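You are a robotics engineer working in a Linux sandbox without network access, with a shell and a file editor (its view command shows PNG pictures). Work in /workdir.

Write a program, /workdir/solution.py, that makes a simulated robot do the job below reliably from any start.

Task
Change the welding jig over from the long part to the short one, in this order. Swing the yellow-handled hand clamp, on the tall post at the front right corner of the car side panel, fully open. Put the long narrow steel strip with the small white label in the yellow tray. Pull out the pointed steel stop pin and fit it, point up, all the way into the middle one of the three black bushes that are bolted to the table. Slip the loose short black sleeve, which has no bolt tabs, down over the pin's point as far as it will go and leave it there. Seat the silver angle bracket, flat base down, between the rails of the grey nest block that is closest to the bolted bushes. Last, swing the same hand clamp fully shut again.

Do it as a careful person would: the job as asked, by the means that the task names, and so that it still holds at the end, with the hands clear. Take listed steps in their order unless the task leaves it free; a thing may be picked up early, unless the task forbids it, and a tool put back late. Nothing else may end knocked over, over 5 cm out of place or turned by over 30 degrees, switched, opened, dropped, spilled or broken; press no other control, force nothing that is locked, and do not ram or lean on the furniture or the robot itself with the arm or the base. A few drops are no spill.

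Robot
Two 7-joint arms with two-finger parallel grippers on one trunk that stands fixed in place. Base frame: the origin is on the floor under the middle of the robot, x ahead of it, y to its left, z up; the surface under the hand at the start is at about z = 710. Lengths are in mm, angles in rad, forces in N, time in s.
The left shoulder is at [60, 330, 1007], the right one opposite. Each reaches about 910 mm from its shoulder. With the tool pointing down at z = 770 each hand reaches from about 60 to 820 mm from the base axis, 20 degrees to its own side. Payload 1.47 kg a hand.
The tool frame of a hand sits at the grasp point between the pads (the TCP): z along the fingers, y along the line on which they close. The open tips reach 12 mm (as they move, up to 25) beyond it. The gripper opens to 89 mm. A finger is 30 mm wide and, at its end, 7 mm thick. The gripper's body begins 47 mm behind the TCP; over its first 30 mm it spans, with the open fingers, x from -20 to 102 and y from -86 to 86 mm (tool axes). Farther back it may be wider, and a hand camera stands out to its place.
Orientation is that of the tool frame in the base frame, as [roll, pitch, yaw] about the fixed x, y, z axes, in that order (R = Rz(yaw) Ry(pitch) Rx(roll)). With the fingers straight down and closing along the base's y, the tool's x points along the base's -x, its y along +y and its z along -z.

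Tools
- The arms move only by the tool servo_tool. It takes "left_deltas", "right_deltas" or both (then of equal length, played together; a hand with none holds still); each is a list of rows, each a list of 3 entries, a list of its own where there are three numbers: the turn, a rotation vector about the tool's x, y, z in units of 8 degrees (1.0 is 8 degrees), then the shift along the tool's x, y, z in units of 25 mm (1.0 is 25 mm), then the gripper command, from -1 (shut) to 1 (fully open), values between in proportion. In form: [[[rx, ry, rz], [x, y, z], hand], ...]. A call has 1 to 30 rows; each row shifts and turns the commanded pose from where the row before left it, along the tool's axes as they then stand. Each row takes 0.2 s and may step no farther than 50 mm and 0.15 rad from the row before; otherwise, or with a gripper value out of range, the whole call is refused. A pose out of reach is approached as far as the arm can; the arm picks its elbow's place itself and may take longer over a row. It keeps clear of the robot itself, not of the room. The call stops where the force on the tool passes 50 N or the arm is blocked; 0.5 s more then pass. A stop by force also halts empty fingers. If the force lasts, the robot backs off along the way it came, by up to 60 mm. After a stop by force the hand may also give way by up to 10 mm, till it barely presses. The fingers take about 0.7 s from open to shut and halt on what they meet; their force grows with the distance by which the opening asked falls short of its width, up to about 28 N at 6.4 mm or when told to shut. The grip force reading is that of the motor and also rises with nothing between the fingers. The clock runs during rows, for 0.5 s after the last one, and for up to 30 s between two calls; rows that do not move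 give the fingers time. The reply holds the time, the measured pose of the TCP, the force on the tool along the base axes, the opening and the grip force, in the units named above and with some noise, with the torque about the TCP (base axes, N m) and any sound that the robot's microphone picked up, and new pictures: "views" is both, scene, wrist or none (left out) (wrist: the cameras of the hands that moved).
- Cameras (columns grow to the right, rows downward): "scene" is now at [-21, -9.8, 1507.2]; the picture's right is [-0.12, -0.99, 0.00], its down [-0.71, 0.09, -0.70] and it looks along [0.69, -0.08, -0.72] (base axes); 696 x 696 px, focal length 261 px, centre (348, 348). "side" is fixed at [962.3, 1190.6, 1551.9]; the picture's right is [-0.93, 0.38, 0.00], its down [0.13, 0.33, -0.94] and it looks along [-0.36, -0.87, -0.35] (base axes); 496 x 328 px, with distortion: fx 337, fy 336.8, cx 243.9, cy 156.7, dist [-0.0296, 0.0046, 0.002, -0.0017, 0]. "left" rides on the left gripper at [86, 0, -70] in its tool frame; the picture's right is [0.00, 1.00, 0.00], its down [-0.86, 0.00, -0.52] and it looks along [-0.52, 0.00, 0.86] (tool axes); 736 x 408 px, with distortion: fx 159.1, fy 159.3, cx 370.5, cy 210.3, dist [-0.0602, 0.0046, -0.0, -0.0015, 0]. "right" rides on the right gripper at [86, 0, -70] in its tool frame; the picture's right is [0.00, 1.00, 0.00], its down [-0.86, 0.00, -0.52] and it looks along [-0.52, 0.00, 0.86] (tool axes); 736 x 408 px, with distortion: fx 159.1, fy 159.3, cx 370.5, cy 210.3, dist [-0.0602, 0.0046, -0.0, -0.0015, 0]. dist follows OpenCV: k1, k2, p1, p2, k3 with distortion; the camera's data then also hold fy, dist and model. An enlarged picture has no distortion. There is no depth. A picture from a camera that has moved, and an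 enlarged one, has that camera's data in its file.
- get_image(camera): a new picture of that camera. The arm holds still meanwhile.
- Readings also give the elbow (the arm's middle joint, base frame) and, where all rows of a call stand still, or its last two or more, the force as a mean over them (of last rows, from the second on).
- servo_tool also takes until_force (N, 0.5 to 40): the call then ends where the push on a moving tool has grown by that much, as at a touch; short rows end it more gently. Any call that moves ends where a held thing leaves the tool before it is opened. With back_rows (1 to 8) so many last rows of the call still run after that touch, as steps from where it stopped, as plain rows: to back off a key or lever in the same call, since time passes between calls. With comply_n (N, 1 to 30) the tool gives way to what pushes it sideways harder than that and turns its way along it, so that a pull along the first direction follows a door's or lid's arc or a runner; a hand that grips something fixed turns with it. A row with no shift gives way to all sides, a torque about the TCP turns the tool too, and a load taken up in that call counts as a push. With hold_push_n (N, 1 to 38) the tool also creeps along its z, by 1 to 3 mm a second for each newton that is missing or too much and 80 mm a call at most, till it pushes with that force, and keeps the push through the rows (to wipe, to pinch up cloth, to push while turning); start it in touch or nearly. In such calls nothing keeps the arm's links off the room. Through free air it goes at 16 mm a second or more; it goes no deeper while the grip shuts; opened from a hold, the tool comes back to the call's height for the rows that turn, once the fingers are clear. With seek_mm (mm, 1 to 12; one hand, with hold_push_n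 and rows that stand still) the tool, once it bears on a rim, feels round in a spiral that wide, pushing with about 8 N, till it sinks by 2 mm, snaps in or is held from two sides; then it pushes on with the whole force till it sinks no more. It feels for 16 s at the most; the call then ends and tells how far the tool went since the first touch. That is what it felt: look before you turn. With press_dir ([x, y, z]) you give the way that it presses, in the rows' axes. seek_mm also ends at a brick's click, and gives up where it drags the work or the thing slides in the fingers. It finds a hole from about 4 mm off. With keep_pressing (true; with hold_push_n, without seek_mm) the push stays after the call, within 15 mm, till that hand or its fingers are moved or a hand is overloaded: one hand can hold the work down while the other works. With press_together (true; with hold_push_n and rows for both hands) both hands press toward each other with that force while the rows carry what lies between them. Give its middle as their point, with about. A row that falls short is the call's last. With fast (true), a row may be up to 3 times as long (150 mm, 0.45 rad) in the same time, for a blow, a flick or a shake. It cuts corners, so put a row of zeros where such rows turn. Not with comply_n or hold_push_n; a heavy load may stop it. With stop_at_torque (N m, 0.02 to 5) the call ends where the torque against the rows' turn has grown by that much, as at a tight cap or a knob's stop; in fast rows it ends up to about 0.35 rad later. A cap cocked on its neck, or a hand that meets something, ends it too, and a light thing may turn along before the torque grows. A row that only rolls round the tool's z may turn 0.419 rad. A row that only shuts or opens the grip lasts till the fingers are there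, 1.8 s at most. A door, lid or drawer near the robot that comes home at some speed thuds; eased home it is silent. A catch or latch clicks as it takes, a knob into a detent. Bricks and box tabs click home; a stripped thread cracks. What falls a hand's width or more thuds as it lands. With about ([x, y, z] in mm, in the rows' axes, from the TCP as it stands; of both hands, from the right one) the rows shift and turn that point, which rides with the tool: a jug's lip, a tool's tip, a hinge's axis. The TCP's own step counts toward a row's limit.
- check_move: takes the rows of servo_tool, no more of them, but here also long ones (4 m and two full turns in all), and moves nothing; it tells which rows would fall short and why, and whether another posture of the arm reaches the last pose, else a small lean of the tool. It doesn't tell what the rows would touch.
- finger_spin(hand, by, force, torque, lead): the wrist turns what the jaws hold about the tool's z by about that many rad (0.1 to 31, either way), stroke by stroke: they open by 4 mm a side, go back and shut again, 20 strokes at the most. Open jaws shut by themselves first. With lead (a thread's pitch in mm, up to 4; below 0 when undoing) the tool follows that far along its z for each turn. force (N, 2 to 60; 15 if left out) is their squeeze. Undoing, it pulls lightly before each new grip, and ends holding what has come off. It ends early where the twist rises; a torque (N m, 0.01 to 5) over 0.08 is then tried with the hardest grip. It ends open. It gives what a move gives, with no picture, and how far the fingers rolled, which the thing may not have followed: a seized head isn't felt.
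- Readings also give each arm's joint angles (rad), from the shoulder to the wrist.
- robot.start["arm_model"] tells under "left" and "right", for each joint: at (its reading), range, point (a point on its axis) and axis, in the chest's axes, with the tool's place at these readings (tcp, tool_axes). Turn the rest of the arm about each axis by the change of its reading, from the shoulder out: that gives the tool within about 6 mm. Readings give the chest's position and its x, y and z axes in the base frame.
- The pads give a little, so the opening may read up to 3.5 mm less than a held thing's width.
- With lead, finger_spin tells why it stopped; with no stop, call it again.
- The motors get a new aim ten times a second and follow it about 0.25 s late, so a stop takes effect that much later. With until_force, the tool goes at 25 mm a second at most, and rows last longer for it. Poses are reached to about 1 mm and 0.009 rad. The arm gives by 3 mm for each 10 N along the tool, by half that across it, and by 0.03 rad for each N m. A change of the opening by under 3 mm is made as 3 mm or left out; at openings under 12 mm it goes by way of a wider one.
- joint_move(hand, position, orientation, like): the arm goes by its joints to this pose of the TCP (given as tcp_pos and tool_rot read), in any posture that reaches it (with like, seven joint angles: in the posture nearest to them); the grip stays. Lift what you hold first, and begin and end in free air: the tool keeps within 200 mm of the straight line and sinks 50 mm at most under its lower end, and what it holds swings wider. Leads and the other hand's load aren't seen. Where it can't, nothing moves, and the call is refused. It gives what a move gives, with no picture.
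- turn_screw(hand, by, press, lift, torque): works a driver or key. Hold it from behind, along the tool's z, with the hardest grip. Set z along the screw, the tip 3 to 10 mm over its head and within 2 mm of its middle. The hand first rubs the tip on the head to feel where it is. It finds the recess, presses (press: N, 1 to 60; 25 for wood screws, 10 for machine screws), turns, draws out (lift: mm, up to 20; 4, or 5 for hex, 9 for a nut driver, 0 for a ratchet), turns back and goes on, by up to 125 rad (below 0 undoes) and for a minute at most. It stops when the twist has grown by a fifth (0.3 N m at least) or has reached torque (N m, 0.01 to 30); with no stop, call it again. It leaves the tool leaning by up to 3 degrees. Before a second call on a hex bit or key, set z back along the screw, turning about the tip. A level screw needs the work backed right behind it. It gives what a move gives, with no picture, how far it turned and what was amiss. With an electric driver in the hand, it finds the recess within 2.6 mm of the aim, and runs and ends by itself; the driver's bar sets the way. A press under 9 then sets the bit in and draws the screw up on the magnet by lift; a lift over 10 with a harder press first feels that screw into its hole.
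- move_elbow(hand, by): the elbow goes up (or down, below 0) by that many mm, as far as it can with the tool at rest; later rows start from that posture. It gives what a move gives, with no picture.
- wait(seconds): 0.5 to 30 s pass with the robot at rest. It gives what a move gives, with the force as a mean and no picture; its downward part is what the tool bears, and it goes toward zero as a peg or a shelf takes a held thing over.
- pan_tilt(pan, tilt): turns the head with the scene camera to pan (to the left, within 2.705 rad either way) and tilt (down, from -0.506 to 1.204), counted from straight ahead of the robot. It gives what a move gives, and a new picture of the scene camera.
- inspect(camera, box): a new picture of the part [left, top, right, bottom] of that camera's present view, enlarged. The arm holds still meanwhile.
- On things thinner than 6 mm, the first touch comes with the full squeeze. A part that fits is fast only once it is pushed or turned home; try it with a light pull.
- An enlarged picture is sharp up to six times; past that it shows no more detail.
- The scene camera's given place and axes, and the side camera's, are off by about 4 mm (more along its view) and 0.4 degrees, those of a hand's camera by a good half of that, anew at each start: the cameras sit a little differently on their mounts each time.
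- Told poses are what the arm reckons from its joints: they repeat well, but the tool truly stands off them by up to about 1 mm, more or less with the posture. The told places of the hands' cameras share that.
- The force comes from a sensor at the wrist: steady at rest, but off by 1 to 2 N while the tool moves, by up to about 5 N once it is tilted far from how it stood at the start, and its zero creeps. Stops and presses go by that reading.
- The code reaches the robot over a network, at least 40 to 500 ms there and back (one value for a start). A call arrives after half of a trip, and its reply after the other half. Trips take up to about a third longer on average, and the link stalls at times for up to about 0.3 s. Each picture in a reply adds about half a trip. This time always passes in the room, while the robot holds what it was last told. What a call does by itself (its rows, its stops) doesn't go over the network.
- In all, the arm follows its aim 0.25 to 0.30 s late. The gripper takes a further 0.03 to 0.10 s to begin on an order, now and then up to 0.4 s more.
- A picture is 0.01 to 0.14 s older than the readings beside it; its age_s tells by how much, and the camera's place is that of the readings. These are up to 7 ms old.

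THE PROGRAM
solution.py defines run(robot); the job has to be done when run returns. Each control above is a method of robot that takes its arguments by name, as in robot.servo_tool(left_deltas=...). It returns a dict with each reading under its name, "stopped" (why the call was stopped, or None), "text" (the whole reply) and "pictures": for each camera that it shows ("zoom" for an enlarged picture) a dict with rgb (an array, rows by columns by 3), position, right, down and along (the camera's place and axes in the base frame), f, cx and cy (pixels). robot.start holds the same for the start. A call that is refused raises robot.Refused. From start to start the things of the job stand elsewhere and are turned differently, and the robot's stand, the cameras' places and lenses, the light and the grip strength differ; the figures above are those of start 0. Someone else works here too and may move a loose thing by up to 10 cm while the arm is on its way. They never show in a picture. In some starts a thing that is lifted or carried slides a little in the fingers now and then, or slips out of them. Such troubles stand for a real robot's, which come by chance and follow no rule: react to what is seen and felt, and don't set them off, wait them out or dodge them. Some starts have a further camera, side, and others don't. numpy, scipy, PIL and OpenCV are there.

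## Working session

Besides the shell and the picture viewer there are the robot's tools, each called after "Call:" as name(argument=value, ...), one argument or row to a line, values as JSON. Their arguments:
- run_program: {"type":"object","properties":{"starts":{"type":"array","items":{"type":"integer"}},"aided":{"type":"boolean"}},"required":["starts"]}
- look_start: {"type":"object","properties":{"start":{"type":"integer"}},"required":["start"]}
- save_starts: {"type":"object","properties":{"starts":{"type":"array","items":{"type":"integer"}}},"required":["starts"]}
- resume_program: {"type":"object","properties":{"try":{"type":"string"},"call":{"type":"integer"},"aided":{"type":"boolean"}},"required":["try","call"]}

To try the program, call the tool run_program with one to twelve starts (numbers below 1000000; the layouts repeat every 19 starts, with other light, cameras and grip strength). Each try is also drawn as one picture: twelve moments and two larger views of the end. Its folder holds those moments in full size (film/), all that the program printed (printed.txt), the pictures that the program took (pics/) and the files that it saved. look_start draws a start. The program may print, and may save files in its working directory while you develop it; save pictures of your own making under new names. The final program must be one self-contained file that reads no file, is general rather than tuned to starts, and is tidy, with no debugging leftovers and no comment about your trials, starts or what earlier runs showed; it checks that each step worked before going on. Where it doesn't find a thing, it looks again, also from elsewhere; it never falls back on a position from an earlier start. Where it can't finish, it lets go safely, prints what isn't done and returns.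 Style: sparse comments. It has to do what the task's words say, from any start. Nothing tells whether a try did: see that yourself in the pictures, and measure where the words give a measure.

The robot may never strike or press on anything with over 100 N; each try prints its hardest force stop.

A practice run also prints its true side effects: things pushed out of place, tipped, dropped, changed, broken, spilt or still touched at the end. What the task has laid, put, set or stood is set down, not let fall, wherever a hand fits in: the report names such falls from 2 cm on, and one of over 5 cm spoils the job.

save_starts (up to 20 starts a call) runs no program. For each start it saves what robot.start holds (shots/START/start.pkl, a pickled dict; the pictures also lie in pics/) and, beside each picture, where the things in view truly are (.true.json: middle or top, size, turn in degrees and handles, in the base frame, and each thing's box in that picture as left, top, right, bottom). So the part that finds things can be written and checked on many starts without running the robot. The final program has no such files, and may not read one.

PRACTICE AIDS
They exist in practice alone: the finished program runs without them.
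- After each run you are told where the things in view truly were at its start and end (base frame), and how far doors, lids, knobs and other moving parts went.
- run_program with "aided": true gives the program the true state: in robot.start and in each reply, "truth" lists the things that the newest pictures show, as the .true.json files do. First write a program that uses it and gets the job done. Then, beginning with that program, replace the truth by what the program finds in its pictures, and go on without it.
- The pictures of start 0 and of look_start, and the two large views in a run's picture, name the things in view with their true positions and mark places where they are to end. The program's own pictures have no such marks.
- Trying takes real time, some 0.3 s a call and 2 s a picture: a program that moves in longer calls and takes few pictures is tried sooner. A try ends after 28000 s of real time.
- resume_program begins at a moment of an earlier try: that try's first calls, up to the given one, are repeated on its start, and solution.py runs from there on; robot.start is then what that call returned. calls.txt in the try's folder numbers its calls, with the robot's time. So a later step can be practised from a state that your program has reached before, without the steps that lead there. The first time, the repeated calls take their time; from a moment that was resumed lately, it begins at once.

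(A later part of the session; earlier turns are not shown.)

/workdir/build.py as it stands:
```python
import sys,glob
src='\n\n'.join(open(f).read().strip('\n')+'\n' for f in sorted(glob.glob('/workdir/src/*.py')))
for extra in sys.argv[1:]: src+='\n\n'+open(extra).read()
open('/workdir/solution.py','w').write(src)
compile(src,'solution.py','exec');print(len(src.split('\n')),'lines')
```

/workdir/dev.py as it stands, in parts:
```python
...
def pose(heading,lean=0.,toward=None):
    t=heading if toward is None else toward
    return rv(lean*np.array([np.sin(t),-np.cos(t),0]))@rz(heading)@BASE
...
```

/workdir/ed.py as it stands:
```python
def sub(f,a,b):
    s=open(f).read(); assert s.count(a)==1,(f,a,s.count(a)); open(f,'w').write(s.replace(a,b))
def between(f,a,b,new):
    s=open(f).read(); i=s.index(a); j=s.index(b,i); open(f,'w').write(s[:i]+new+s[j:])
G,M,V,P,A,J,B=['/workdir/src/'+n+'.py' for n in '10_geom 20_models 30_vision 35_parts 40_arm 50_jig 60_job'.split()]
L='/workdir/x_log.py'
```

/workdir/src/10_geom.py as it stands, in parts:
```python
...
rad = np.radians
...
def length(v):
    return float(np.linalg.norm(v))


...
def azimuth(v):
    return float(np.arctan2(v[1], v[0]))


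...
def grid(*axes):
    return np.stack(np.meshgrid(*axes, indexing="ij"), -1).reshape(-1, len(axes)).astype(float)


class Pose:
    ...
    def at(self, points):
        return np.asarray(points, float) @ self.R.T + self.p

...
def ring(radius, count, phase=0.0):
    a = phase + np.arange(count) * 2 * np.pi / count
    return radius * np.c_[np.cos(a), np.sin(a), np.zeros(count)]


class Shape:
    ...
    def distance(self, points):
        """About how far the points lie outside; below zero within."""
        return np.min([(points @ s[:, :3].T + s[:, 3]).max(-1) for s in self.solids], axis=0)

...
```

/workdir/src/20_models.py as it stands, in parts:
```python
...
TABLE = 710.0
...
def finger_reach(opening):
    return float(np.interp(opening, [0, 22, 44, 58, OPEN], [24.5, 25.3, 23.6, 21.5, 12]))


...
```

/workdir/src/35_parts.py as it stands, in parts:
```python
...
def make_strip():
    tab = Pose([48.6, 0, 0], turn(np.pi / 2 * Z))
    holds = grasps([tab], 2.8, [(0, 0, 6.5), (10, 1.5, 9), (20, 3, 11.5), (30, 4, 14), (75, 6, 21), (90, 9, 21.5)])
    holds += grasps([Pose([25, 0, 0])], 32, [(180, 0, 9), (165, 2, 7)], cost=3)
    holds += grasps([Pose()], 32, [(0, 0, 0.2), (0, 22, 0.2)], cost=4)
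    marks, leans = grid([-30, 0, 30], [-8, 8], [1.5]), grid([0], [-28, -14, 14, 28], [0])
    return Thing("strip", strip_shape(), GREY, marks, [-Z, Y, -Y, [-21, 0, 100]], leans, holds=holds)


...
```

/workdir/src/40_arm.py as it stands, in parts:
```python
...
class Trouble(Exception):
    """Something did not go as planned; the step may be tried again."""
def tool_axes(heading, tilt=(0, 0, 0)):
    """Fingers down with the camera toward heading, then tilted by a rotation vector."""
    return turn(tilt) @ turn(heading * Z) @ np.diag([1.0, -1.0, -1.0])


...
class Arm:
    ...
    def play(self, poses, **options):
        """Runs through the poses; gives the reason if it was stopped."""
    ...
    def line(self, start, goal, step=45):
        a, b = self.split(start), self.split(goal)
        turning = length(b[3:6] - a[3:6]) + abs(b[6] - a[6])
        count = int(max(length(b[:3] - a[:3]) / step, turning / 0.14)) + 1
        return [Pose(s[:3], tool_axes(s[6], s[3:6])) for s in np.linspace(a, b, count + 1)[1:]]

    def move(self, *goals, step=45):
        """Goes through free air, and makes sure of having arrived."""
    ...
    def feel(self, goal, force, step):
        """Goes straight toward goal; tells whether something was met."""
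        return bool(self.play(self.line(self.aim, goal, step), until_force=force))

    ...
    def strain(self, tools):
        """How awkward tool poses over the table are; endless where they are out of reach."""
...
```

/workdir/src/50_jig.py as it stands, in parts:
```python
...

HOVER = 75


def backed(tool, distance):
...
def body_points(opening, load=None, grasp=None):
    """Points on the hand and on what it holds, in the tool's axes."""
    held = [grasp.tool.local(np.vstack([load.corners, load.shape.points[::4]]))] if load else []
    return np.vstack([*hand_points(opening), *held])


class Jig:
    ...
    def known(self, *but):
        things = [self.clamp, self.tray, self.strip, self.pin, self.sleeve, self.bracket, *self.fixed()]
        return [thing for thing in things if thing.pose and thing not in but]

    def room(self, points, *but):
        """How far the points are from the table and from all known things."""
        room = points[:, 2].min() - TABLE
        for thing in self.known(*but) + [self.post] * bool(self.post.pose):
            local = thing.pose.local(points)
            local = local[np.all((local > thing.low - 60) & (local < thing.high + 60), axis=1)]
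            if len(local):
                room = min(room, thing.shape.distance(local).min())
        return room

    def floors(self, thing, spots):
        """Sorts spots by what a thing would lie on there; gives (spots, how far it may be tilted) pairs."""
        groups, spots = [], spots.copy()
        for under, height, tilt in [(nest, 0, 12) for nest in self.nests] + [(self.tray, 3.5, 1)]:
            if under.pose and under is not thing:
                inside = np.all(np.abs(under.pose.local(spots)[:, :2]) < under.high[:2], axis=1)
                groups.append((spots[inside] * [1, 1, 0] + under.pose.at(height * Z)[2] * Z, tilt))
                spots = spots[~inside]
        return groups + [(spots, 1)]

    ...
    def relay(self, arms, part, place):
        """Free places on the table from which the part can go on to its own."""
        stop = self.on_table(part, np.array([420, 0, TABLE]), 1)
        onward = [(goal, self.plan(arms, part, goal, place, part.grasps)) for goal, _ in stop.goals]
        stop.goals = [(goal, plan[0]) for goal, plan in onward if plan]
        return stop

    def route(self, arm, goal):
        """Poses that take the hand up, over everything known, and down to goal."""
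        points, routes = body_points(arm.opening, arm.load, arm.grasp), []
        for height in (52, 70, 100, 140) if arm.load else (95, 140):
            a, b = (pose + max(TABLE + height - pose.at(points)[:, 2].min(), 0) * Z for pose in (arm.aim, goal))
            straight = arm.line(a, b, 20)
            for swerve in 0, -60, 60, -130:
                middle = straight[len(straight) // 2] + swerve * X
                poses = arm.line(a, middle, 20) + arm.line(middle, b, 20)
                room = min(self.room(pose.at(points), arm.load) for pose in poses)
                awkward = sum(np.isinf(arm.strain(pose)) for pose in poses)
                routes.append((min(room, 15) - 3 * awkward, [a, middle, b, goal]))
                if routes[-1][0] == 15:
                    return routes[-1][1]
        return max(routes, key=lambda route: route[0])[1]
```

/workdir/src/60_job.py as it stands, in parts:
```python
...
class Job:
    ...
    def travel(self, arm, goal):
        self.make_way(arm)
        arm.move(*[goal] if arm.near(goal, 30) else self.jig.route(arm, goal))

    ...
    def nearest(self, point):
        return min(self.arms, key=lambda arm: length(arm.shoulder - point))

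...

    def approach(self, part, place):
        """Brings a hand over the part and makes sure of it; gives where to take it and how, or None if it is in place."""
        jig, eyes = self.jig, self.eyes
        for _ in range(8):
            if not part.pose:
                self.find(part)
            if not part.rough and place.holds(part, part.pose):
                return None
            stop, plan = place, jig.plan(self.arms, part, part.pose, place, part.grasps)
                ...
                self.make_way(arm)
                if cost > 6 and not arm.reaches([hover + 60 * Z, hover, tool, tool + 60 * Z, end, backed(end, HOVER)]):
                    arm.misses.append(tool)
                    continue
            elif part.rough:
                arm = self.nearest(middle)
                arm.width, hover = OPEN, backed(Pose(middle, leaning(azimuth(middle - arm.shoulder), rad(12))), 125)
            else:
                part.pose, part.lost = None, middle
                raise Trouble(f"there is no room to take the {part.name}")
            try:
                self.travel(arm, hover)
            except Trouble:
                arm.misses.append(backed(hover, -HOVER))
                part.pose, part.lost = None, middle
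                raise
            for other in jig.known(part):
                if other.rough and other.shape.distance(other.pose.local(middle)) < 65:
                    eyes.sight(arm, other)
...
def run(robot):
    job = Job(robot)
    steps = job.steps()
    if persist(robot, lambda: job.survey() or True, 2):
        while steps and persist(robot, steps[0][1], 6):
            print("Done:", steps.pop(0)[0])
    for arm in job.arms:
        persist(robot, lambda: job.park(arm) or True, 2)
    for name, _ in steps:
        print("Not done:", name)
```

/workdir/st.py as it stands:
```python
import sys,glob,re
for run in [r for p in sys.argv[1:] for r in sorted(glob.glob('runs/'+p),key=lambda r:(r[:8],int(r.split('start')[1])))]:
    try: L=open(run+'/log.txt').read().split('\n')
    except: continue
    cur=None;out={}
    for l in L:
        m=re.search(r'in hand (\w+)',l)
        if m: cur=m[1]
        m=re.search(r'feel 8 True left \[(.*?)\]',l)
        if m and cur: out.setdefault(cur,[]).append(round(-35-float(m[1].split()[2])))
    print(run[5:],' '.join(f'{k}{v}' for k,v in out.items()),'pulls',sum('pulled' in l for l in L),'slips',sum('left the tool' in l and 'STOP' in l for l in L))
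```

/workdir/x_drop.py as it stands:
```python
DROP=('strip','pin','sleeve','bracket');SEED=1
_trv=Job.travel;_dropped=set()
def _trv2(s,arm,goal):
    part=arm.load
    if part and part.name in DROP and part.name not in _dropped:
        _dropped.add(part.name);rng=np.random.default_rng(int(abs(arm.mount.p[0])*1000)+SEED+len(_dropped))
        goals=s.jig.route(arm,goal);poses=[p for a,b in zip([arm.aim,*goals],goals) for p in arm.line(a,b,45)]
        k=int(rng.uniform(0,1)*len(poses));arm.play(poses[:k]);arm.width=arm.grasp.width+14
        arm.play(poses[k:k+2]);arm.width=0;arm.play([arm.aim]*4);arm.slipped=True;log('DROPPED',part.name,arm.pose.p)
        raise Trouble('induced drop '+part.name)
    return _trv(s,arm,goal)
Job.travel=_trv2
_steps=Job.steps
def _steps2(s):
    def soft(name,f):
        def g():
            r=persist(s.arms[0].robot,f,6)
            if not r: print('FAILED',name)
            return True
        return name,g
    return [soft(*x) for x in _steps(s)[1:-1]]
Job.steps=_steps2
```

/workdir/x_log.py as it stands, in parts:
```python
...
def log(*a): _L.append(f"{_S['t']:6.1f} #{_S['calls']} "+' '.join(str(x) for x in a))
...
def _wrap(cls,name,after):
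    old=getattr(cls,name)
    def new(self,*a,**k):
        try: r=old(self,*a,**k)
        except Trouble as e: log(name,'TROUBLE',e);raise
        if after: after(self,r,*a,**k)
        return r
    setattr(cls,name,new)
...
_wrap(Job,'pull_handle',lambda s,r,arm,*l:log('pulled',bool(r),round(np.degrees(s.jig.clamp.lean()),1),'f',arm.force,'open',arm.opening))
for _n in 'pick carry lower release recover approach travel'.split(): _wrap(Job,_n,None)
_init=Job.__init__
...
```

Call:
run_program(
  starts=[16,3,5,6,8,10,14,18],
  aided=true,
)

```text
start 16: the program ran to its end; ended at 300 s after 143 calls; force stops 0; side effects: none; picture: runs/025_start16/film.png
truly, at the start (base frame, mm): front right hand clamp middle [773.0, -68.0, 1195.0], turned to -0.0 degrees (shut 0.0, open 75.0); test coupon middle [555.0, 323.0, 760.0], turned -90.0 degrees; pin tray middle [312.0, -274.0, 727.0], turned -84.0 degrees; locating pin middle [530.0, -280.0, 750.0], turned -90.0 degrees; middle pin bush top [530.0, 100.0, 710.0], turned -90.0 degrees; spare bush middle [366.0, -17.0, 725.0], turned 151.0 degrees; gusset bracket middle [366.0, 199.0, 728.0], turned -144.0 degrees; right bracket nest top [550.0, 340.0, 740.0], turned -90.0 degrees
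truly, at the end (base frame, mm): front right hand clamp middle [773.0, -68.0, 1195.0], turned to 0.1 degrees (shut 0.0, open 75.0); test coupon middle [313.0, -274.0, 726.0], turned 156.0 degrees; pin tray middle [312.0, -274.0, 727.0], turned -84.0 degrees; locating pin middle [529.0, 100.0, 750.0], turned -43.0 degrees; middle pin bush top [530.0, 100.0, 710.0], turned -90.0 degrees; spare bush middle [531.0, 100.0, 789.0], turned 177.0 degrees; gusset bracket middle [550.0, 340.0, 758.0], turned 90.0 degrees; right bracket nest top [550.0, 340.0, 740.0], turned -90.0 degrees
truly, parts that move: front right hand clamp turns from 0 (shut) to 75 (open) degrees: -0 at the start, -0 to 74.9 on the way, 0.1 at the end; side hand clamp turns from 0 (shut) to 75 (open) degrees: -0 at the start, -0 to -0 on the way, -0 at the end
t 300 calls 143 cpu 46 MB 198

start 3: the program ran to its end; ended at 252 s after 138 calls; force stops 0; side effects: none; picture: runs/025_start3/film.png
truly, at the start (base frame, mm): front right hand clamp middle [773.0, -68.0, 1195.0], turned to -0.0 degrees (shut 0.0, open 75.0); test coupon middle [555.0, 323.0, 760.0], turned -90.0 degrees; pin tray middle [437.0, -78.0, 727.0], turned 83.0 degrees; locating pin middle [530.0, -280.0, 750.0], turned -90.0 degrees; middle pin bush top [530.0, 100.0, 710.0], turned -90.0 degrees; spare bush middle [358.0, 130.0, 725.0], turned -141.0 degrees; gusset bracket middle [363.0, 229.0, 728.0], turned -18.0 degrees; right bracket nest top [550.0, 340.0, 740.0], turned -90.0 degrees
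truly, at the end (base frame, mm): front right hand clamp middle [773.0, -68.0, 1195.0], turned to 0.0 degrees (shut 0.0, open 75.0); test coupon middle [436.0, -79.0, 726.0], turned -157.0 degrees; pin tray middle [437.0, -78.0, 727.0], turned 83.0 degrees; locating pin middle [531.0, 100.0, 750.0], turned -44.0 degrees; middle pin bush top [530.0, 100.0, 710.0], turned -90.0 degrees; spare bush middle [531.0, 100.0, 790.0], turned -141.0 degrees; gusset bracket middle [551.0, 340.0, 758.0], turned 90.0 degrees; right bracket nest top [550.0, 340.0, 740.0], turned -90.0 degrees
truly, parts that move: front right hand clamp turns from 0 (shut) to 75 (open) degrees: -0 at the start, -0 to 75 on the way, 0 at the end; side hand clamp turns from 0 (shut) to 75 (open) degrees: -0 at the start, -0 to -0 on the way, -0 at the end
t 252 calls 138 cpu 44 MB 200

start 5: the program ran to its end; ended at 289 s after 157 calls; force stops 0; side effects: none; picture: runs/025_start5/film.png
truly, at the start (base frame, mm): front right hand clamp middle [773.0, -68.0, 1195.0], turned to -0.0 degrees (shut 0.0, open 75.0); test coupon middle [555.0, 323.0, 760.0], turned -90.0 degrees; pin tray middle [312.0, -152.0, 727.0], turned 27.0 degrees; locating pin middle [530.0, -280.0, 750.0], turned -90.0 degrees; middle pin bush top [530.0, 100.0, 710.0], turned -90.0 degrees; spare bush middle [351.0, 33.0, 725.0], turned 29.0 degrees; gusset bracket middle [342.0, 223.0, 728.0], turned -72.0 degrees; right bracket nest top [550.0, 340.0, 740.0], turned -90.0 degrees
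truly, at the end (base frame, mm): front right hand clamp middle [773.0, -68.0, 1195.0], turned to 0.0 degrees (shut 0.0, open 75.0); test coupon middle [312.0, -153.0, 726.0], turned 147.0 degrees; pin tray middle [312.0, -152.0, 727.0], turned 27.0 degrees; locating pin middle [530.0, 100.0, 750.0], turned -45.0 degrees; middle pin bush top [530.0, 100.0, 710.0], turned -90.0 degrees; spare bush middle [530.0, 100.0, 790.0], turned 60.0 degrees; gusset bracket middle [551.0, 339.0, 758.0], turned 90.0 degrees; right bracket nest top [550.0, 340.0, 740.0], turned -90.0 degrees
truly, parts that move: front right hand clamp turns from 0 (shut) to 75 (open) degrees: -0 at the start, -0 to 75 on the way, 0 at the end
t 288 calls 157 cpu 48 MB 204

start 6: the program ran to its end; ended at 294 s after 141 calls; force stops 0; side effects: none; picture: runs/025_start6/film.png
truly, at the start (base frame, mm): front right hand clamp middle [823.0, -118.0, 1195.0], turned to -0.0 degrees (shut 0.0, open 75.0); test coupon middle [605.0, 273.0, 760.0], turned -90.0 degrees; pin tray middle [310.0, 8.0, 727.0], turned -179.0 degrees; locating pin middle [580.0, -330.0, 750.0], turned -90.0 degrees; middle pin bush top [580.0, 50.0, 710.0], turned -90.0 degrees; spare bush middle [446.0, 58.0, 725.0], turned 41.0 degrees; gusset bracket middle [471.0, 236.0, 728.0], turned 128.0 degrees; right bracket nest top [600.0, 290.0, 740.0], turned -90.0 degrees
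truly, at the end (base frame, mm): front right hand clamp middle [823.0, -118.0, 1195.0], turned to 0.1 degrees (shut 0.0, open 75.0); test coupon middle [310.0, 8.0, 726.0], turned -119.0 degrees; pin tray middle [310.0, 8.0, 727.0], turned -179.0 degrees; locating pin middle [580.0, 51.0, 750.0], turned -57.0 degrees; middle pin bush top [580.0, 50.0, 710.0], turned -90.0 degrees; spare bush middle [580.0, 51.0, 790.0], turned 41.0 degrees; gusset bracket middle [601.0, 290.0, 758.0], turned 90.0 degrees; right bracket nest top [600.0, 290.0, 740.0], turned -90.0 degrees
truly, parts that move: front right hand clamp turns from 0 (shut) to 75 (open) degrees: -0 at the start, -0 to 75 on the way, 0.1 at the end; side hand clamp turns from 0 (shut) to 75 (open) degrees: -0 at the start, -0 to -0 on the way, -0 at the end
t 293 calls 141 cpu 49 MB 206

start 8: the program ran to its end; ended at 292 s after 142 calls; force stops 0; side effects: none; picture: runs/025_start8/film.png
truly, at the start (base frame, mm): front right hand clamp middle [773.0, -118.0, 1195.0], turned to -0.0 degrees (shut 0.0, open 75.0); test coupon middle [555.0, 273.0, 760.0], turned -90.0 degrees; pin tray middle [297.0, -322.0, 727.0], turned -7.0 degrees; locating pin middle [530.0, -330.0, 750.0], turned -90.0 degrees; middle pin bush top [530.0, 50.0, 710.0], turned -90.0 degrees; spare bush middle [408.0, -2.0, 725.0], turned 35.0 degrees; gusset bracket middle [404.0, 229.0, 728.0], turned 150.0 degrees; right bracket nest top [550.0, 290.0, 740.0], turned -90.0 degrees
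truly, at the end (base frame, mm): front right hand clamp middle [773.0, -118.0, 1195.0], turned to 0.1 degrees (shut 0.0, open 75.0); test coupon middle [298.0, -322.0, 726.0], turned 113.0 degrees; pin tray middle [297.0, -322.0, 727.0], turned -7.0 degrees; locating pin middle [530.0, 51.0, 750.0], turned -41.0 degrees; middle pin bush top [530.0, 50.0, 710.0], turned -90.0 degrees; spare bush middle [530.0, 51.0, 790.0], turned 37.0 degrees; gusset bracket middle [550.0, 290.0, 758.0], turned 90.0 degrees; right bracket nest top [550.0, 290.0, 740.0], turned -90.0 degrees
truly, parts that move: front right hand clamp turns from 0 (shut) to 75 (open) degrees: -0 at the start, -0 to 75 on the way, 0.1 at the end; side hand clamp turns from 0 (shut) to 75 (open) degrees: -0 at the start, -0 to -0 on the way, -0 at the end
t 292 calls 142 cpu 45 MB 196

start 10: the program ran to its end; ended at 305 s after 173 calls; force stops 0; side effects: none; picture: runs/025_start10/film.png
truly, at the start (base frame, mm): front right hand clamp middle [773.0, -68.0, 1195.0], turned to -0.0 degrees (shut 0.0, open 75.0); test coupon middle [555.0, 323.0, 760.0], turned -90.0 degrees; pin tray middle [342.0, -248.0, 727.0], turned -92.0 degrees; locating pin middle [530.0, -280.0, 750.0], turned -90.0 degrees; middle pin bush top [530.0, 100.0, 710.0], turned -90.0 degrees; spare bush middle [373.0, 50.0, 725.0], turned -74.0 degrees; gusset bracket middle [386.0, 235.0, 728.0], turned 61.0 degrees; right bracket nest top [550.0, 340.0, 740.0], turned -90.0 degrees
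truly, at the end (base frame, mm): front right hand clamp middle [773.0, -68.0, 1195.0], turned to 0.1 degrees (shut 0.0, open 75.0); test coupon middle [343.0, -225.0, 726.0], turned 178.0 degrees; pin tray middle [342.0, -248.0, 727.0], turned -92.0 degrees; locating pin middle [530.0, 100.0, 750.0], turned -42.0 degrees; middle pin bush top [530.0, 100.0, 710.0], turned -90.0 degrees; spare bush middle [530.0, 100.0, 789.0], turned -45.0 degrees; gusset bracket middle [550.0, 340.0, 758.0], turned 90.0 degrees; right bracket nest top [550.0, 340.0, 740.0], turned -90.0 degrees
truly, parts that move: front right hand clamp turns from 0 (shut) to 75 (open) degrees: -0 at the start, -0 to 75 on the way, 0.1 at the end; side hand clamp turns from 0 (shut) to 75 (open) degrees: -0 at the start, -0 to -0 on the way, -0 at the end
t 305 calls 173 cpu 47 MB 202

start 14: the program ran to its end; ended at 300 s after 138 calls; force stops 0; side effects: none; picture: runs/025_start14/film.png
truly, at the start (base frame, mm): front right hand clamp middle [773.0, -68.0, 1195.0], turned to -0.0 degrees (shut 0.0, open 75.0); test coupon middle [555.0, 323.0, 760.0], turned -90.0 degrees; pin tray middle [277.0, -233.0, 727.0], turned 5.0 degrees; locating pin middle [530.0, -280.0, 750.0], turned -90.0 degrees; middle pin bush top [530.0, 100.0, 710.0], turned -90.0 degrees; spare bush middle [391.0, 40.0, 725.0], turned 47.0 degrees; gusset bracket middle [380.0, 215.0, 728.0], turned -102.0 degrees; right bracket nest top [550.0, 340.0, 740.0], turned -90.0 degrees
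truly, at the end (base frame, mm): front right hand clamp middle [773.0, -68.0, 1195.0], turned to -0.0 degrees (shut 0.0, open 75.0); test coupon middle [277.0, -234.0, 726.0], turned 126.0 degrees; pin tray middle [277.0, -233.0, 727.0], turned 5.0 degrees; locating pin middle [530.0, 99.0, 750.0], turned -44.0 degrees; middle pin bush top [530.0, 100.0, 710.0], turned -90.0 degrees; spare bush middle [530.0, 99.0, 790.0], turned 74.0 degrees; gusset bracket middle [550.0, 340.0, 758.0], turned 90.0 degrees; right bracket nest top [550.0, 340.0, 740.0], turned -90.0 degrees
truly, parts that move: front right hand clamp turns from 0 (shut) to 75 (open) degrees: -0 at the start, -0 to 75 on the way, -0 at the end; side hand clamp turns from 0 (shut) to 75 (open) degrees: -0 at the start, -0 to -0 on the way, -0 at the end
t 299 calls 138 cpu 45 MB 199

start 18: the program ran to its end; ended at 399 s after 211 calls; force stops 0; side effects: none; picture: runs/025_start18/film.png
truly, at the start (base frame, mm): front right hand clamp middle [773.0, -18.0, 1195.0], turned to -0.0 degrees (shut 0.0, open 75.0); test coupon middle [555.0, 373.0, 760.0], turned -90.0 degrees; pin tray middle [294.0, -202.0, 727.0], turned -85.0 degrees; locating pin middle [530.0, -230.0, 750.0], turned -90.0 degrees; middle pin bush top [530.0, 150.0, 710.0], turned -90.0 degrees; spare bush middle [363.0, 173.0, 725.0], turned -82.0 degrees; gusset bracket middle [380.0, 429.0, 728.0], turned 67.0 degrees; right bracket nest top [550.0, 390.0, 740.0], turned -90.0 degrees
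truly, at the end (base frame, mm): front right hand clamp middle [773.0, -18.0, 1195.0], turned to 0.1 degrees (shut 0.0, open 75.0); test coupon middle [294.0, -203.0, 726.0], turned -174.0 degrees; pin tray middle [294.0, -202.0, 727.0], turned -84.0 degrees; locating pin middle [529.0, 150.0, 750.0], turned -95.0 degrees; middle pin bush top [530.0, 150.0, 710.0], turned -90.0 degrees; spare bush middle [530.0, 150.0, 790.0], turned -45.0 degrees; gusset bracket middle [551.0, 389.0, 758.0], turned 90.0 degrees; right bracket nest top [550.0, 390.0, 740.0], turned -90.0 degrees
truly, parts that move: front right hand clamp turns from 0 (shut) to 75 (open) degrees: -0 at the start, -0 to 75 on the way, 0.1 at the end
144 Trouble: the right hand did not get there (stopped in row 6 (right hand): the held thing left the tool; the commanded pose is now the measured one)
182 Trouble: the left hand did not get there (stopped in row 21 (left hand): the held thing left the tool; the commanded pose is now the measured one)
263 Trouble: the left hand did not get there (stopped in row 8 (left hand): the held thing left the tool; the commanded pose is now the measured one)
293 Trouble: the left hand did not get there (stopped in row 8 (left hand): the held thing left the tool; the commanded pose is now the measured one)
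t 399 calls 211 cpu 74 MB 201
```

```bash
cd /workdir && python3 st.py '025*'; grep -E "PRINT|STOP|spot |plan|> " runs/025_start18/log.txt | cut -c1-190; grep -E "PRINT|STOP|spot |plan|> " runs/025_start10/log.txt | cut -c1-190 | tail -22
```

```text
025_start3 strip[0] pin[-1] sleeve[-2] bracket[-1] pulls 2 slips 0
025_start5 strip[0] pin[0] sleeve[-1] bracket[10, 0] pulls 2 slips 0
025_start6 strip[0] pin[0] sleeve[-1] bracket[-1] pulls 2 slips 0
025_start8 strip[0] pin[-2] sleeve[-1] bracket[-2] pulls 2 slips 0
025_start10 strip[0] pin[0] sleeve[-2] bracket[11, 11, 10, -1] pulls 2 slips 0
025_start14 strip[0] pin[-2] sleeve[-2] bracket[-2] pulls 2 slips 0
025_start16 strip[0] pin[1] sleeve[-3] bracket[-1] pulls 2 slips 0
025_start18 strip[0] pin[-1] sleeve[-1] bracket[-2] pulls 2 slips 4
  11.7 #9 spot tray 3 True [ 282.8 -201.4  710.5] tilt 0.5 yaw 95.6 err [-11.2   0.8   1.2] tilt 0 yaw -85.0 
  11.7 #9 spot pin 3 True [ 520.  -229.5  709. ] tilt 0.4 yaw 179.6 err [-10.    0.7  -1. ] tilt 0 yaw -90.0 
  11.7 #9 spot sleeve 3 True [352.3 175.6 709.3] tilt 0.2 yaw -0.0 err [-10.7   2.5  -0.7] tilt 0 yaw -82.0 
  11.7 #9 spot strip 3 True [544.6 374.1 748.3] tilt 8.6 yaw -89.6 err [-10.6   2.9   0.1] tilt 10 yaw -90.0 
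  11.7 #9 spot bracket 3 True [368.8 432.4 710.8] tilt 0.2 yaw 66.6 err [-11.3   3.4   0.8] tilt 0 yaw 67.0 
  45.2 #10 grip right 89 -> 88.9 p [ 349.8 -620.2 1007.3] f [0.2 0.  0. ] q [-1.5 -0.3  0.6  2.2  0.2  1.2  1.2]
  64.2 #22 grip right 0 -> 27.3 p [ 746.1  -21.7 1311.9] f [-1.2 -2.6 -0.5] q [-1.8 -0.8  1.8  1.4  0.7 -0.   0. ]
  79.3 #26 grip right 89 -> 88.9 p [ 571.2  -37.8 1250. ] f [ 0.1 -0.8 -0.5] q [-1.4 -0.7  1.9  2.1  0.8 -1.   0.1]
  87.1 #31 PRINT Done: open the hand clamp
  87.1 #31 plan strip (2.8, 'left', 'w', 2.8, 'lean', 9, 'head', 1, '->', 1, -84)
  92.5 #34 plan strip (1.6, 'left', 'w', 2.8, 'lean', 9, 'head', 0, '->', 1, -84)
  99.6 #40 grip left 0 -> 2.8 p [555.8 328.7 788.9] f [0.  0.3 0.3] q [-0.4  0.4  0.4  2.1  0.   0.7 -0.1]
 114.3 #50 grip left 25 -> 24.8 p [ 246.5 -208.1  749.4] f [ 0.2 -0.1  0.3] q [ 0.7  0.8  0.6  1.8 -0.6  0.8  0.2]
 116.9 #53 PRINT Done: put the strip in the tray
 116.9 #53 plan pin (1.5, 'right', 'w', 18, 'lean', 10, 'head', 15, '->', 10, 46)
 137.9 #63 grip right 0 -> 17.5 p [ 526.6 -231.6  776.2] f [0.2 0.  0. ] q [-0.5  0.4  0.7  2.3 -0.6  0.4  0.4]
 141.5 #65    STOP servo_tool stopped in row 6 (right hand): the held thing left the tool; the commanded pose is now the measured one
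 142.5 #66 grip right 22 -> 22.0 p [478.4 -70.4 827.9] f [ 0.3 -0.2  0. ] q [-0.4  0.3  0.9  2.3 -0.5  0.6  0.4]
 143.8 #67 PRINT Trouble: the right hand did not get there (stopped in row 6 (right hand): the held thing left the tool; the commanded pose is now the measured one)
 150.0 #73 spot pin 1 True [ 509.4 -151.6  727.8] tilt 98.6 yaw -83.9 err [-0.6  0.3 -0.2] tilt 98 yaw 110.0 014_spot_pin
 150.0 #73 plan pin (10.7, 'left', 'w', 18, 'lean', 54, 'head', -79, '->', 45, 75)
 172.8 #81 grip left 0 -> 17.8 p [498.7 -86.9 738.6] f [0.1 0.1 0.4] q [ 0.3  0.7  0.4  1.9  1.9  0.4 -2.6]
 179.6 #83    STOP servo_tool stopped in row 21 (left hand): the held thing left the tool; the commanded pose is now the measured one
 180.8 #84 grip left 22 -> 22.0 p [511.6 134.  820.2] f [-0.1  0.1  0.2] q [0.  0.4 0.1 2.1 1.  1.  0.4]
 182.0 #85 PRINT Trouble: the left hand did not get there (stopped in row 21 (left hand): the held thing left the tool; the commanded pose is now the measured one)
 187.5 #91 spot pin 1 True [512.3  74.4 727.2] tilt 97.0 yaw -11.8 err [-1.1  0.5  0.3] tilt 98 yaw 80.0 016_spot_pin
 187.5 #91 plan pin (10.1, 'right', 'w', 18, 'lean', 27, 'head', 165, '->', 70, 30)
 213.8 #101 grip right 0 -> 17.8 p [449.3  89.2 739.1] f [ 0.1 -0.1  0.2] q [-1.6 -0.8  2.5  2.  -0.1  0.4 -1.7]
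 229.8 #109 grip right 40 -> 39.9 p [511.  139.4 773.9] f [ 0.3 -0.6 -0.4] q [-1.7 -1.1  2.7  2.   0.5 -0.9  0.4]
 232.4 #112 PRINT Done: fit the pin into the middle bush
 232.4 #112 plan sleeve (0.2, 'left', 'w', 41, 'lean', 0, 'head', -30, '->', 0, -30)
 256.0 #122 grip left 0 -> 41.6 p [363.4 174.1 742.6] f [-0.3  0.   0.6] q [ 0.   0.1  0.4  2.7 -0.2  0.3  0.1]
 260.2 #124    STOP servo_tool stopped in row 8 (left hand): the held thing left the tool; the commanded pose is now the measured one
 260.2 #124    > heard: thud
 261.4 #125 grip left 22 -> 22.0 p [501.1 151.9 838.3] f [-0.3 -0.1  0.3] q [-0.1  0.2  0.4  2.2 -0.1  0.7 -0. ]
 262.6 #126 PRINT Trouble: the left hand did not get there (stopped in row 8 (left hand): the held thing left the tool; the commanded pose is now the measured one)
 268.7 #132 spot sleeve 1 True [410.2 170.8 709.5] tilt 0.3 yaw 0.0 err [ 0.3 -1.3 -0.5] tilt 0 yaw -71.0 023_spot_sleeve
 268.7 #132 plan sleeve (0.1, 'left', 'w', 41, 'lean', 0, 'head', -30, '->', 0, -30)
 287.6 #139 grip left 0 -> 39.9 p [409.5 172.2 743.1] f [-0.1  0.2  0.6] q [-0.   0.2  0.4  2.6 -0.2  0.4  0.1]
 291.9 #141    STOP servo_tool stopped in row 8 (left hand): the held thing left the tool; the commanded pose is now the measured one
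 293.1 #142 grip left 22 -> 22.0 p [521.2 149.4 840.2] f [-0.1  0.   0.4] q [-0.1  0.3  0.5  2.1 -0.2  0.8 -0. ]
 293.1 #142 PRINT Trouble: the left hand did not get there (stopped in row 8 (left hand): the held thing left the tool; the commanded pose is now the measured one)
 300.4 #149 spot sleeve 1 True [448.2 152.  709.4] tilt 0.2 yaw 0.0 err [ 0.2 -1.  -0.6] tilt 0 yaw -75.0 025_spot_sleeve
 300.4 #149 plan sleeve (0.1, 'left', 'w', 41, 'lean', 0, 'head', -45, '->', 0, -15)
 318.6 #156 grip left 0 -> 42.7 p [448.  152.9 742.5] f [ 0.  -0.3  0.4] q [ 0.   0.3  0.4  2.4 -0.3  0.4 -0.1]
 330.6 #165 grip left 63 -> 63.3 p [530.2 150.6 807.4] f [0.1 0.2 0.7] q [-0.1  0.4  0.4  2.1 -0.2  0.7  0.3]
 333.2 #168 PRINT Done: slip the sleeve over the pin
 333.2 #168 plan bracket (2.5, 'left', 'w', 2.9, 'lean', 0, 'head', 67, '->', 0, 90)
 343.0 #174 grip left 0 -> 2.8 p [359.1 438.7 749.8] f [0.3 0.2 0.8] q [-0.5  0.   0.1  2.8  0.   0.3  0.8]
 359.6 #188 grip left 25 -> 24.8 p [526.6 390.4 779.7] f [-0.2  0.3  0.8] q [-0.4  0.3  0.2  2.2 -0.1  0.6  1.5]
 362.1 #191 PRINT Done: seat the bracket in the nest
 367.5 #194 grip right 89 -> 88.9 p [ 350.1 -620.1 1007.2] f [-0.2 -0.6 -0.4] q [-1.5 -0.3  0.7  2.2  0.2  1.2  1.2]
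 379.6 #202 grip right 0 -> 27.3 p [ 579.3  -35.9 1255.7] f [-1.1 -4.  -0.6] q [-1.4 -0.6  1.9  2.1  0.8 -1.  -0.1]
 390.1 #205    > heard: click
 392.4 #206 grip right 89 -> 88.5 p [ 754.3  -21.1 1312.5] f [ 0.  -1.3 -0.7] q [-1.8 -0.8  1.8  1.3  0.8  0.1 -0. ]
 399.3 #211 PRINT Done: shut the hand clamp
  91.3 #32 plan strip (3.0, 'left', 'w', 2.8, 'lean', 8, 'head', -1, '->', 1, -92)
  99.7 #38 grip left 0 -> 2.7 p [555.9 278.3 788.4] f [ 0.3 -0.3  0.2] q [-0.3  0.4  0.4  2.1  0.   0.6  0. ]
 116.7 #49 grip left 25 -> 24.8 p [ 294.6 -223.6  746.3] f [ 0.3 -0.5  0.2] q [ 0.7  0.9  0.6  1.6 -0.6  0.9 -0.1]
 119.5 #52 PRINT Done: put the strip in the tray
 119.5 #52 plan pin (0.7, 'right', 'w', 18, 'lean', 1, 'head', 0, '->', 0, 45)
 135.9 #60 plan pin (0.7, 'right', 'w', 18, 'lean', 0, 'head', 0, '->', 0, 45)
 144.1 #66 grip right 0 -> 17.6 p [ 530.2 -280.4  774.3] f [0.5 0.1 0. ] q [-0.7  0.5  0.8  2.2 -0.5  0.7  0.5]
 159.7 #75 grip right 40 -> 39.9 p [530.5 100.1 774.5] f [ 0.1 -0.3  0. ] q [ 0.2  1.   0.8  1.4 -0.8  1.   0.4]
 162.5 #78 PRINT Done: fit the pin into the middle bush
 162.5 #78 plan sleeve (0.0, 'left', 'w', 41, 'lean', 1, 'head', -45, '->', 0, -14)
 183.7 #87 grip left 0 -> 42.8 p [373.9  49.9 743.2] f [-1.   0.9  3. ] q [ 0.2  0.3  0.5  2.4 -0.4  0.5  0.2]
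 196.0 #95 grip left 63 -> 63.2 p [530.8 100.  807.9] f [-0.4 -0.2  0.5] q [ 0.   0.4  0.4  2.  -0.3  0.8  0.4]
 198.8 #98 PRINT Done: slip the sleeve over the pin
 198.8 #98 plan bracket (2.9, 'left', 'w', 2.9, 'lean', 1, 'head', 60, '->', 0, 90)
 209.6 #104 grip left 0 -> 2.7 p [366.4 246.4 750. ] f [0.1 0.  0.4] q [-0.1  0.   0.4  2.8 -0.   0.3  1.4]
 260.5 #148 grip left 25 -> 24.8 p [527.2 340.5 780.2] f [0.3 0.1 0.5] q [-0.2  0.3  0.2  2.3 -0.1  0.6  1.6]
 263.3 #151 PRINT Done: seat the bracket in the nest
 270.8 #155 grip right 89 -> 88.8 p [ 350.2 -619.7 1006.9] f [0.4 0.1 0. ] q [-1.3 -0.3  0.5  2.2  0.1  1.2  1.3]
 283.7 #164 grip right 0 -> 27.3 p [ 580.6  -85.1 1255.4] f [ 0.3  2.  -0.2] q [-1.3 -0.9  1.5  2.3  0.5 -0.9  0.5]
 294.6 #167    > heard: click
 297.6 #168 grip right 89 -> 88.4 p [ 756.   -69.9 1311. ] f [ 0.2  0.  -0.1] q [-1.9 -0.6  1.9  1.5  0.1 -0.1  0.5]
 305.0 #173 PRINT Done: shut the hand clamp
```

```bash
cd /workdir && ls runs/024_start4 | grep -v -E "jpg|pkl"; python3 - <<'EOF'
from ed import *
between(J,'    def room(self','    def floors(','''    def clearance(self, points, *but):
        """How far the points are from all known things, up to 60 mm."""
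        room = 60
        for thing in self.known(*but) + [self.post] * bool(self.post.pose):
            local = thing.pose.local(points)
            local = local[np.all((local > thing.low - 60) & (local < thing.high + 60), axis=1)]
            if len(local):
                room = min(room, thing.shape.distance(local).min())
        return room

    def room(self, points, *but):
        return min(points[:, 2].min() - TABLE, self.clearance(points, *but))

''')
sub(J,'''    def route(self''','''    def way_out(self, arm, part):
        """How to set the shut fingertips on a part, and the shift that draws it away from its neighbours."""
        middle, points, hand = part.middle(), part.pose.at(part.shape.points) + 2 * Z, body_points(0)
        headings = azimuth(middle - arm.shoulder) + rad(np.arange(-90, 91, 15))
        tools = [Pose(middle + finger_reach(0) * Z, tool_axes(heading)) for heading in headings]

        def gain(shift):
            room = sum(min(self.clearance(points + share * shift, part), 30) for share in (0.2, 0.5, 1))
            return room - length(middle + shift - MIDFIELD) / 10

        return max(tools, key=lambda t: min(self.clearance(t.at(hand), part), 8) - arm.strain(t) / 2), max(ring(40, 16), key=gain)

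    def route(self''')
sub(J,'''HOVER = 75
''','''HOVER = 75
MIDFIELD = np.array([420, 0, TABLE])
''')
sub(J,'np.array([420, 0, TABLE]), 1)','MIDFIELD, 1)')
sub(P,'''[(0, 0, 0.2), (0, 22, 0.2)], cost=4)''','''grid([-14, 0, 14], [0, 22], [0.2]), cost=4)''')
sub(B,'''                part.pose, part.lost = None, middle
                raise Trouble(f"there is no room to take the {part.name}")
''','''                self.drag(part)
                raise Trouble(f"there was no room to take the {part.name}")
''')
sub(B,'''    def approach(self''','''    def drag(self, part):
        """Draws a part that is hemmed in toward the open, under the fingertips."""
        arm = self.nearest(part.middle())
        tool, shift = self.jig.way_out(arm, part)
        try:
            arm.width = 0
            self.travel(arm, tool + 45 * Z)
            if arm.feel(tool + (TABLE - part.middle()[2]) * Z, 3, 3):
                arm.play(arm.line(arm.aim, arm.aim + shift, 4), hold_push_n=6)
            arm.aim = arm.pose
            arm.move(arm.aim + 50 * Z)
        finally:
            part.pose, part.lost = None, part.middle()

    def approach(self''')
sub(B,'steps[0][1], 6)','steps[0][1], 10)')
EOF
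cat > x_drag.py <<'EOF'
_pl0=Jig.plan;_dragged=set()
def _pl1(s,arms,part,start,place,holds):
    if part.name in('sleeve','bracket') and part.name not in _dragged and start is part.pose: return None
    return _pl0(s,arms,part,start,place,holds)
Jig.plan=_pl1
_wrap(Job,'drag',lambda s,r,p:_dragged.add(p.name))
_steps=Job.steps
Job.steps=lambda s:_steps(s)[1:-1]
EOF
python3 - <<'EOF'
import sys;sys.path.insert(0,'/workdir')
from ed import *
sub(L,"for _n in 'pick carry","_wrap(Jig,'way_out',lambda s,r,a,p:log('way out',p.name,p.middle(),'shift',r[1],'head',round(np.degrees(azimuth(r[0].R[:,0])))))\nfor _n in 'drag pick carry")
sub('/workdir/x_drop.py','robot,f,6)','robot,f,10)')
EOF
python3 build.py x_log.py x_drag.py
```

```text
calls.txt
film
film.png
log.txt
pics
printed.txt
solution.py
1557 lines
```

Call:
run_program(
  starts=[3,9],
  aided=true,
)

```text
start 3: the program ran to its end; ended at 320 s after 145 calls; force stops 0; side effects: none; picture: runs/026_start3/film.png
truly, at the start (base frame, mm): front right hand clamp middle [773.0, -68.0, 1195.0], turned to -0.0 degrees (shut 0.0, open 75.0); test coupon middle [555.0, 323.0, 760.0], turned -90.0 degrees; pin tray middle [437.0, -78.0, 727.0], turned 83.0 degrees; locating pin middle [530.0, -280.0, 750.0], turned -90.0 degrees; middle pin bush top [530.0, 100.0, 710.0], turned -90.0 degrees; spare bush middle [358.0, 130.0, 725.0], turned -141.0 degrees; gusset bracket middle [363.0, 229.0, 728.0], turned -18.0 degrees; right bracket nest top [550.0, 340.0, 740.0], turned -90.0 degrees
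truly, at the end (base frame, mm): front right hand clamp middle [773.0, -68.0, 1195.0], turned to -0.0 degrees (shut 0.0, open 75.0); test coupon middle [437.0, -79.0, 726.0], turned -157.0 degrees; pin tray middle [437.0, -78.0, 727.0], turned 83.0 degrees; locating pin middle [530.0, 100.0, 750.0], turned -44.0 degrees; middle pin bush top [530.0, 100.0, 710.0], turned -90.0 degrees; spare bush middle [531.0, 101.0, 790.0], turned -168.0 degrees; gusset bracket middle [551.0, 340.0, 758.0], turned 90.0 degrees; right bracket nest top [550.0, 340.0, 740.0], turned -90.0 degrees
truly, parts that move: front right hand clamp turns from 0 (shut) to 75 (open) degrees: -0 at the start, -0 to -0 on the way, -0 at the end
140 Trouble: there was no room to take the sleeve
169 Trouble: the fingers missed the sleeve
239 Trouble: there was no room to take the bracket
t 320 calls 145 cpu 123 MB 199

start 9: the program ran to its end; ended at 528 s after 218 calls; force stops 0; side effects: none; picture: runs/026_start9/film.png
truly, at the start (base frame, mm): front right hand clamp middle [773.0, -68.0, 1195.0], turned to -0.0 degrees (shut 0.0, open 75.0); test coupon middle [555.0, 323.0, 760.0], turned -90.0 degrees; pin tray middle [379.0, -89.0, 727.0], turned -3.0 degrees; locating pin middle [530.0, -280.0, 750.0], turned -90.0 degrees; middle pin bush top [530.0, 100.0, 710.0], turned -90.0 degrees; spare bush middle [368.0, 83.0, 725.0], turned -89.0 degrees; gusset bracket middle [351.0, 327.0, 728.0], turned -180.0 degrees; right bracket nest top [550.0, 340.0, 740.0], turned -90.0 degrees
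truly, at the end (base frame, mm): front right hand clamp middle [773.0, -68.0, 1195.0], turned to -0.0 degrees (shut 0.0, open 75.0); test coupon middle [379.0, -89.0, 726.0], turned -123.0 degrees; pin tray middle [379.0, -89.0, 727.0], turned -3.0 degrees; locating pin middle [530.0, 100.0, 750.0], turned -39.0 degrees; middle pin bush top [530.0, 100.0, 710.0], turned -90.0 degrees; spare bush middle [530.0, 99.0, 789.0], turned -88.0 degrees; gusset bracket middle [443.0, 304.0, 735.0], turned 89.0 degrees; right bracket nest top [550.0, 340.0, 740.0], turned -90.0 degrees
truly, parts that move: front right hand clamp turns from 0 (shut) to 75 (open) degrees: -0 at the start, -0 to -0 on the way, -0 at the end
105 Trouble: the right hand did not get there (stopped in row 3 (right hand): the held thing left the tool; the commanded pose is now the measured one)
177 Trouble: there was no room to take the sleeve
238 Trouble: there was no room to take the bracket
302 Trouble: the left hand did not get there (stopped in row 9 (left hand): the held thing left the tool; the commanded pose is now the measured one)
366 Trouble: the left hand did not get there (stopped in row 9 (left hand): the held thing left the tool; the commanded pose is now the measured one)
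432 Trouble: there was no room to take the bracket
438 Trouble: the bracket cannot be made out
438 Trouble: the bracket cannot be made out
438 Trouble: the bracket cannot be made out
438 Trouble: the bracket cannot be made out
438 Trouble: the bracket cannot be made out
438 Trouble: the bracket cannot be made out
438 Not done: seat the bracket in the nest
t 438 calls 218 cpu 304 MB 196
```

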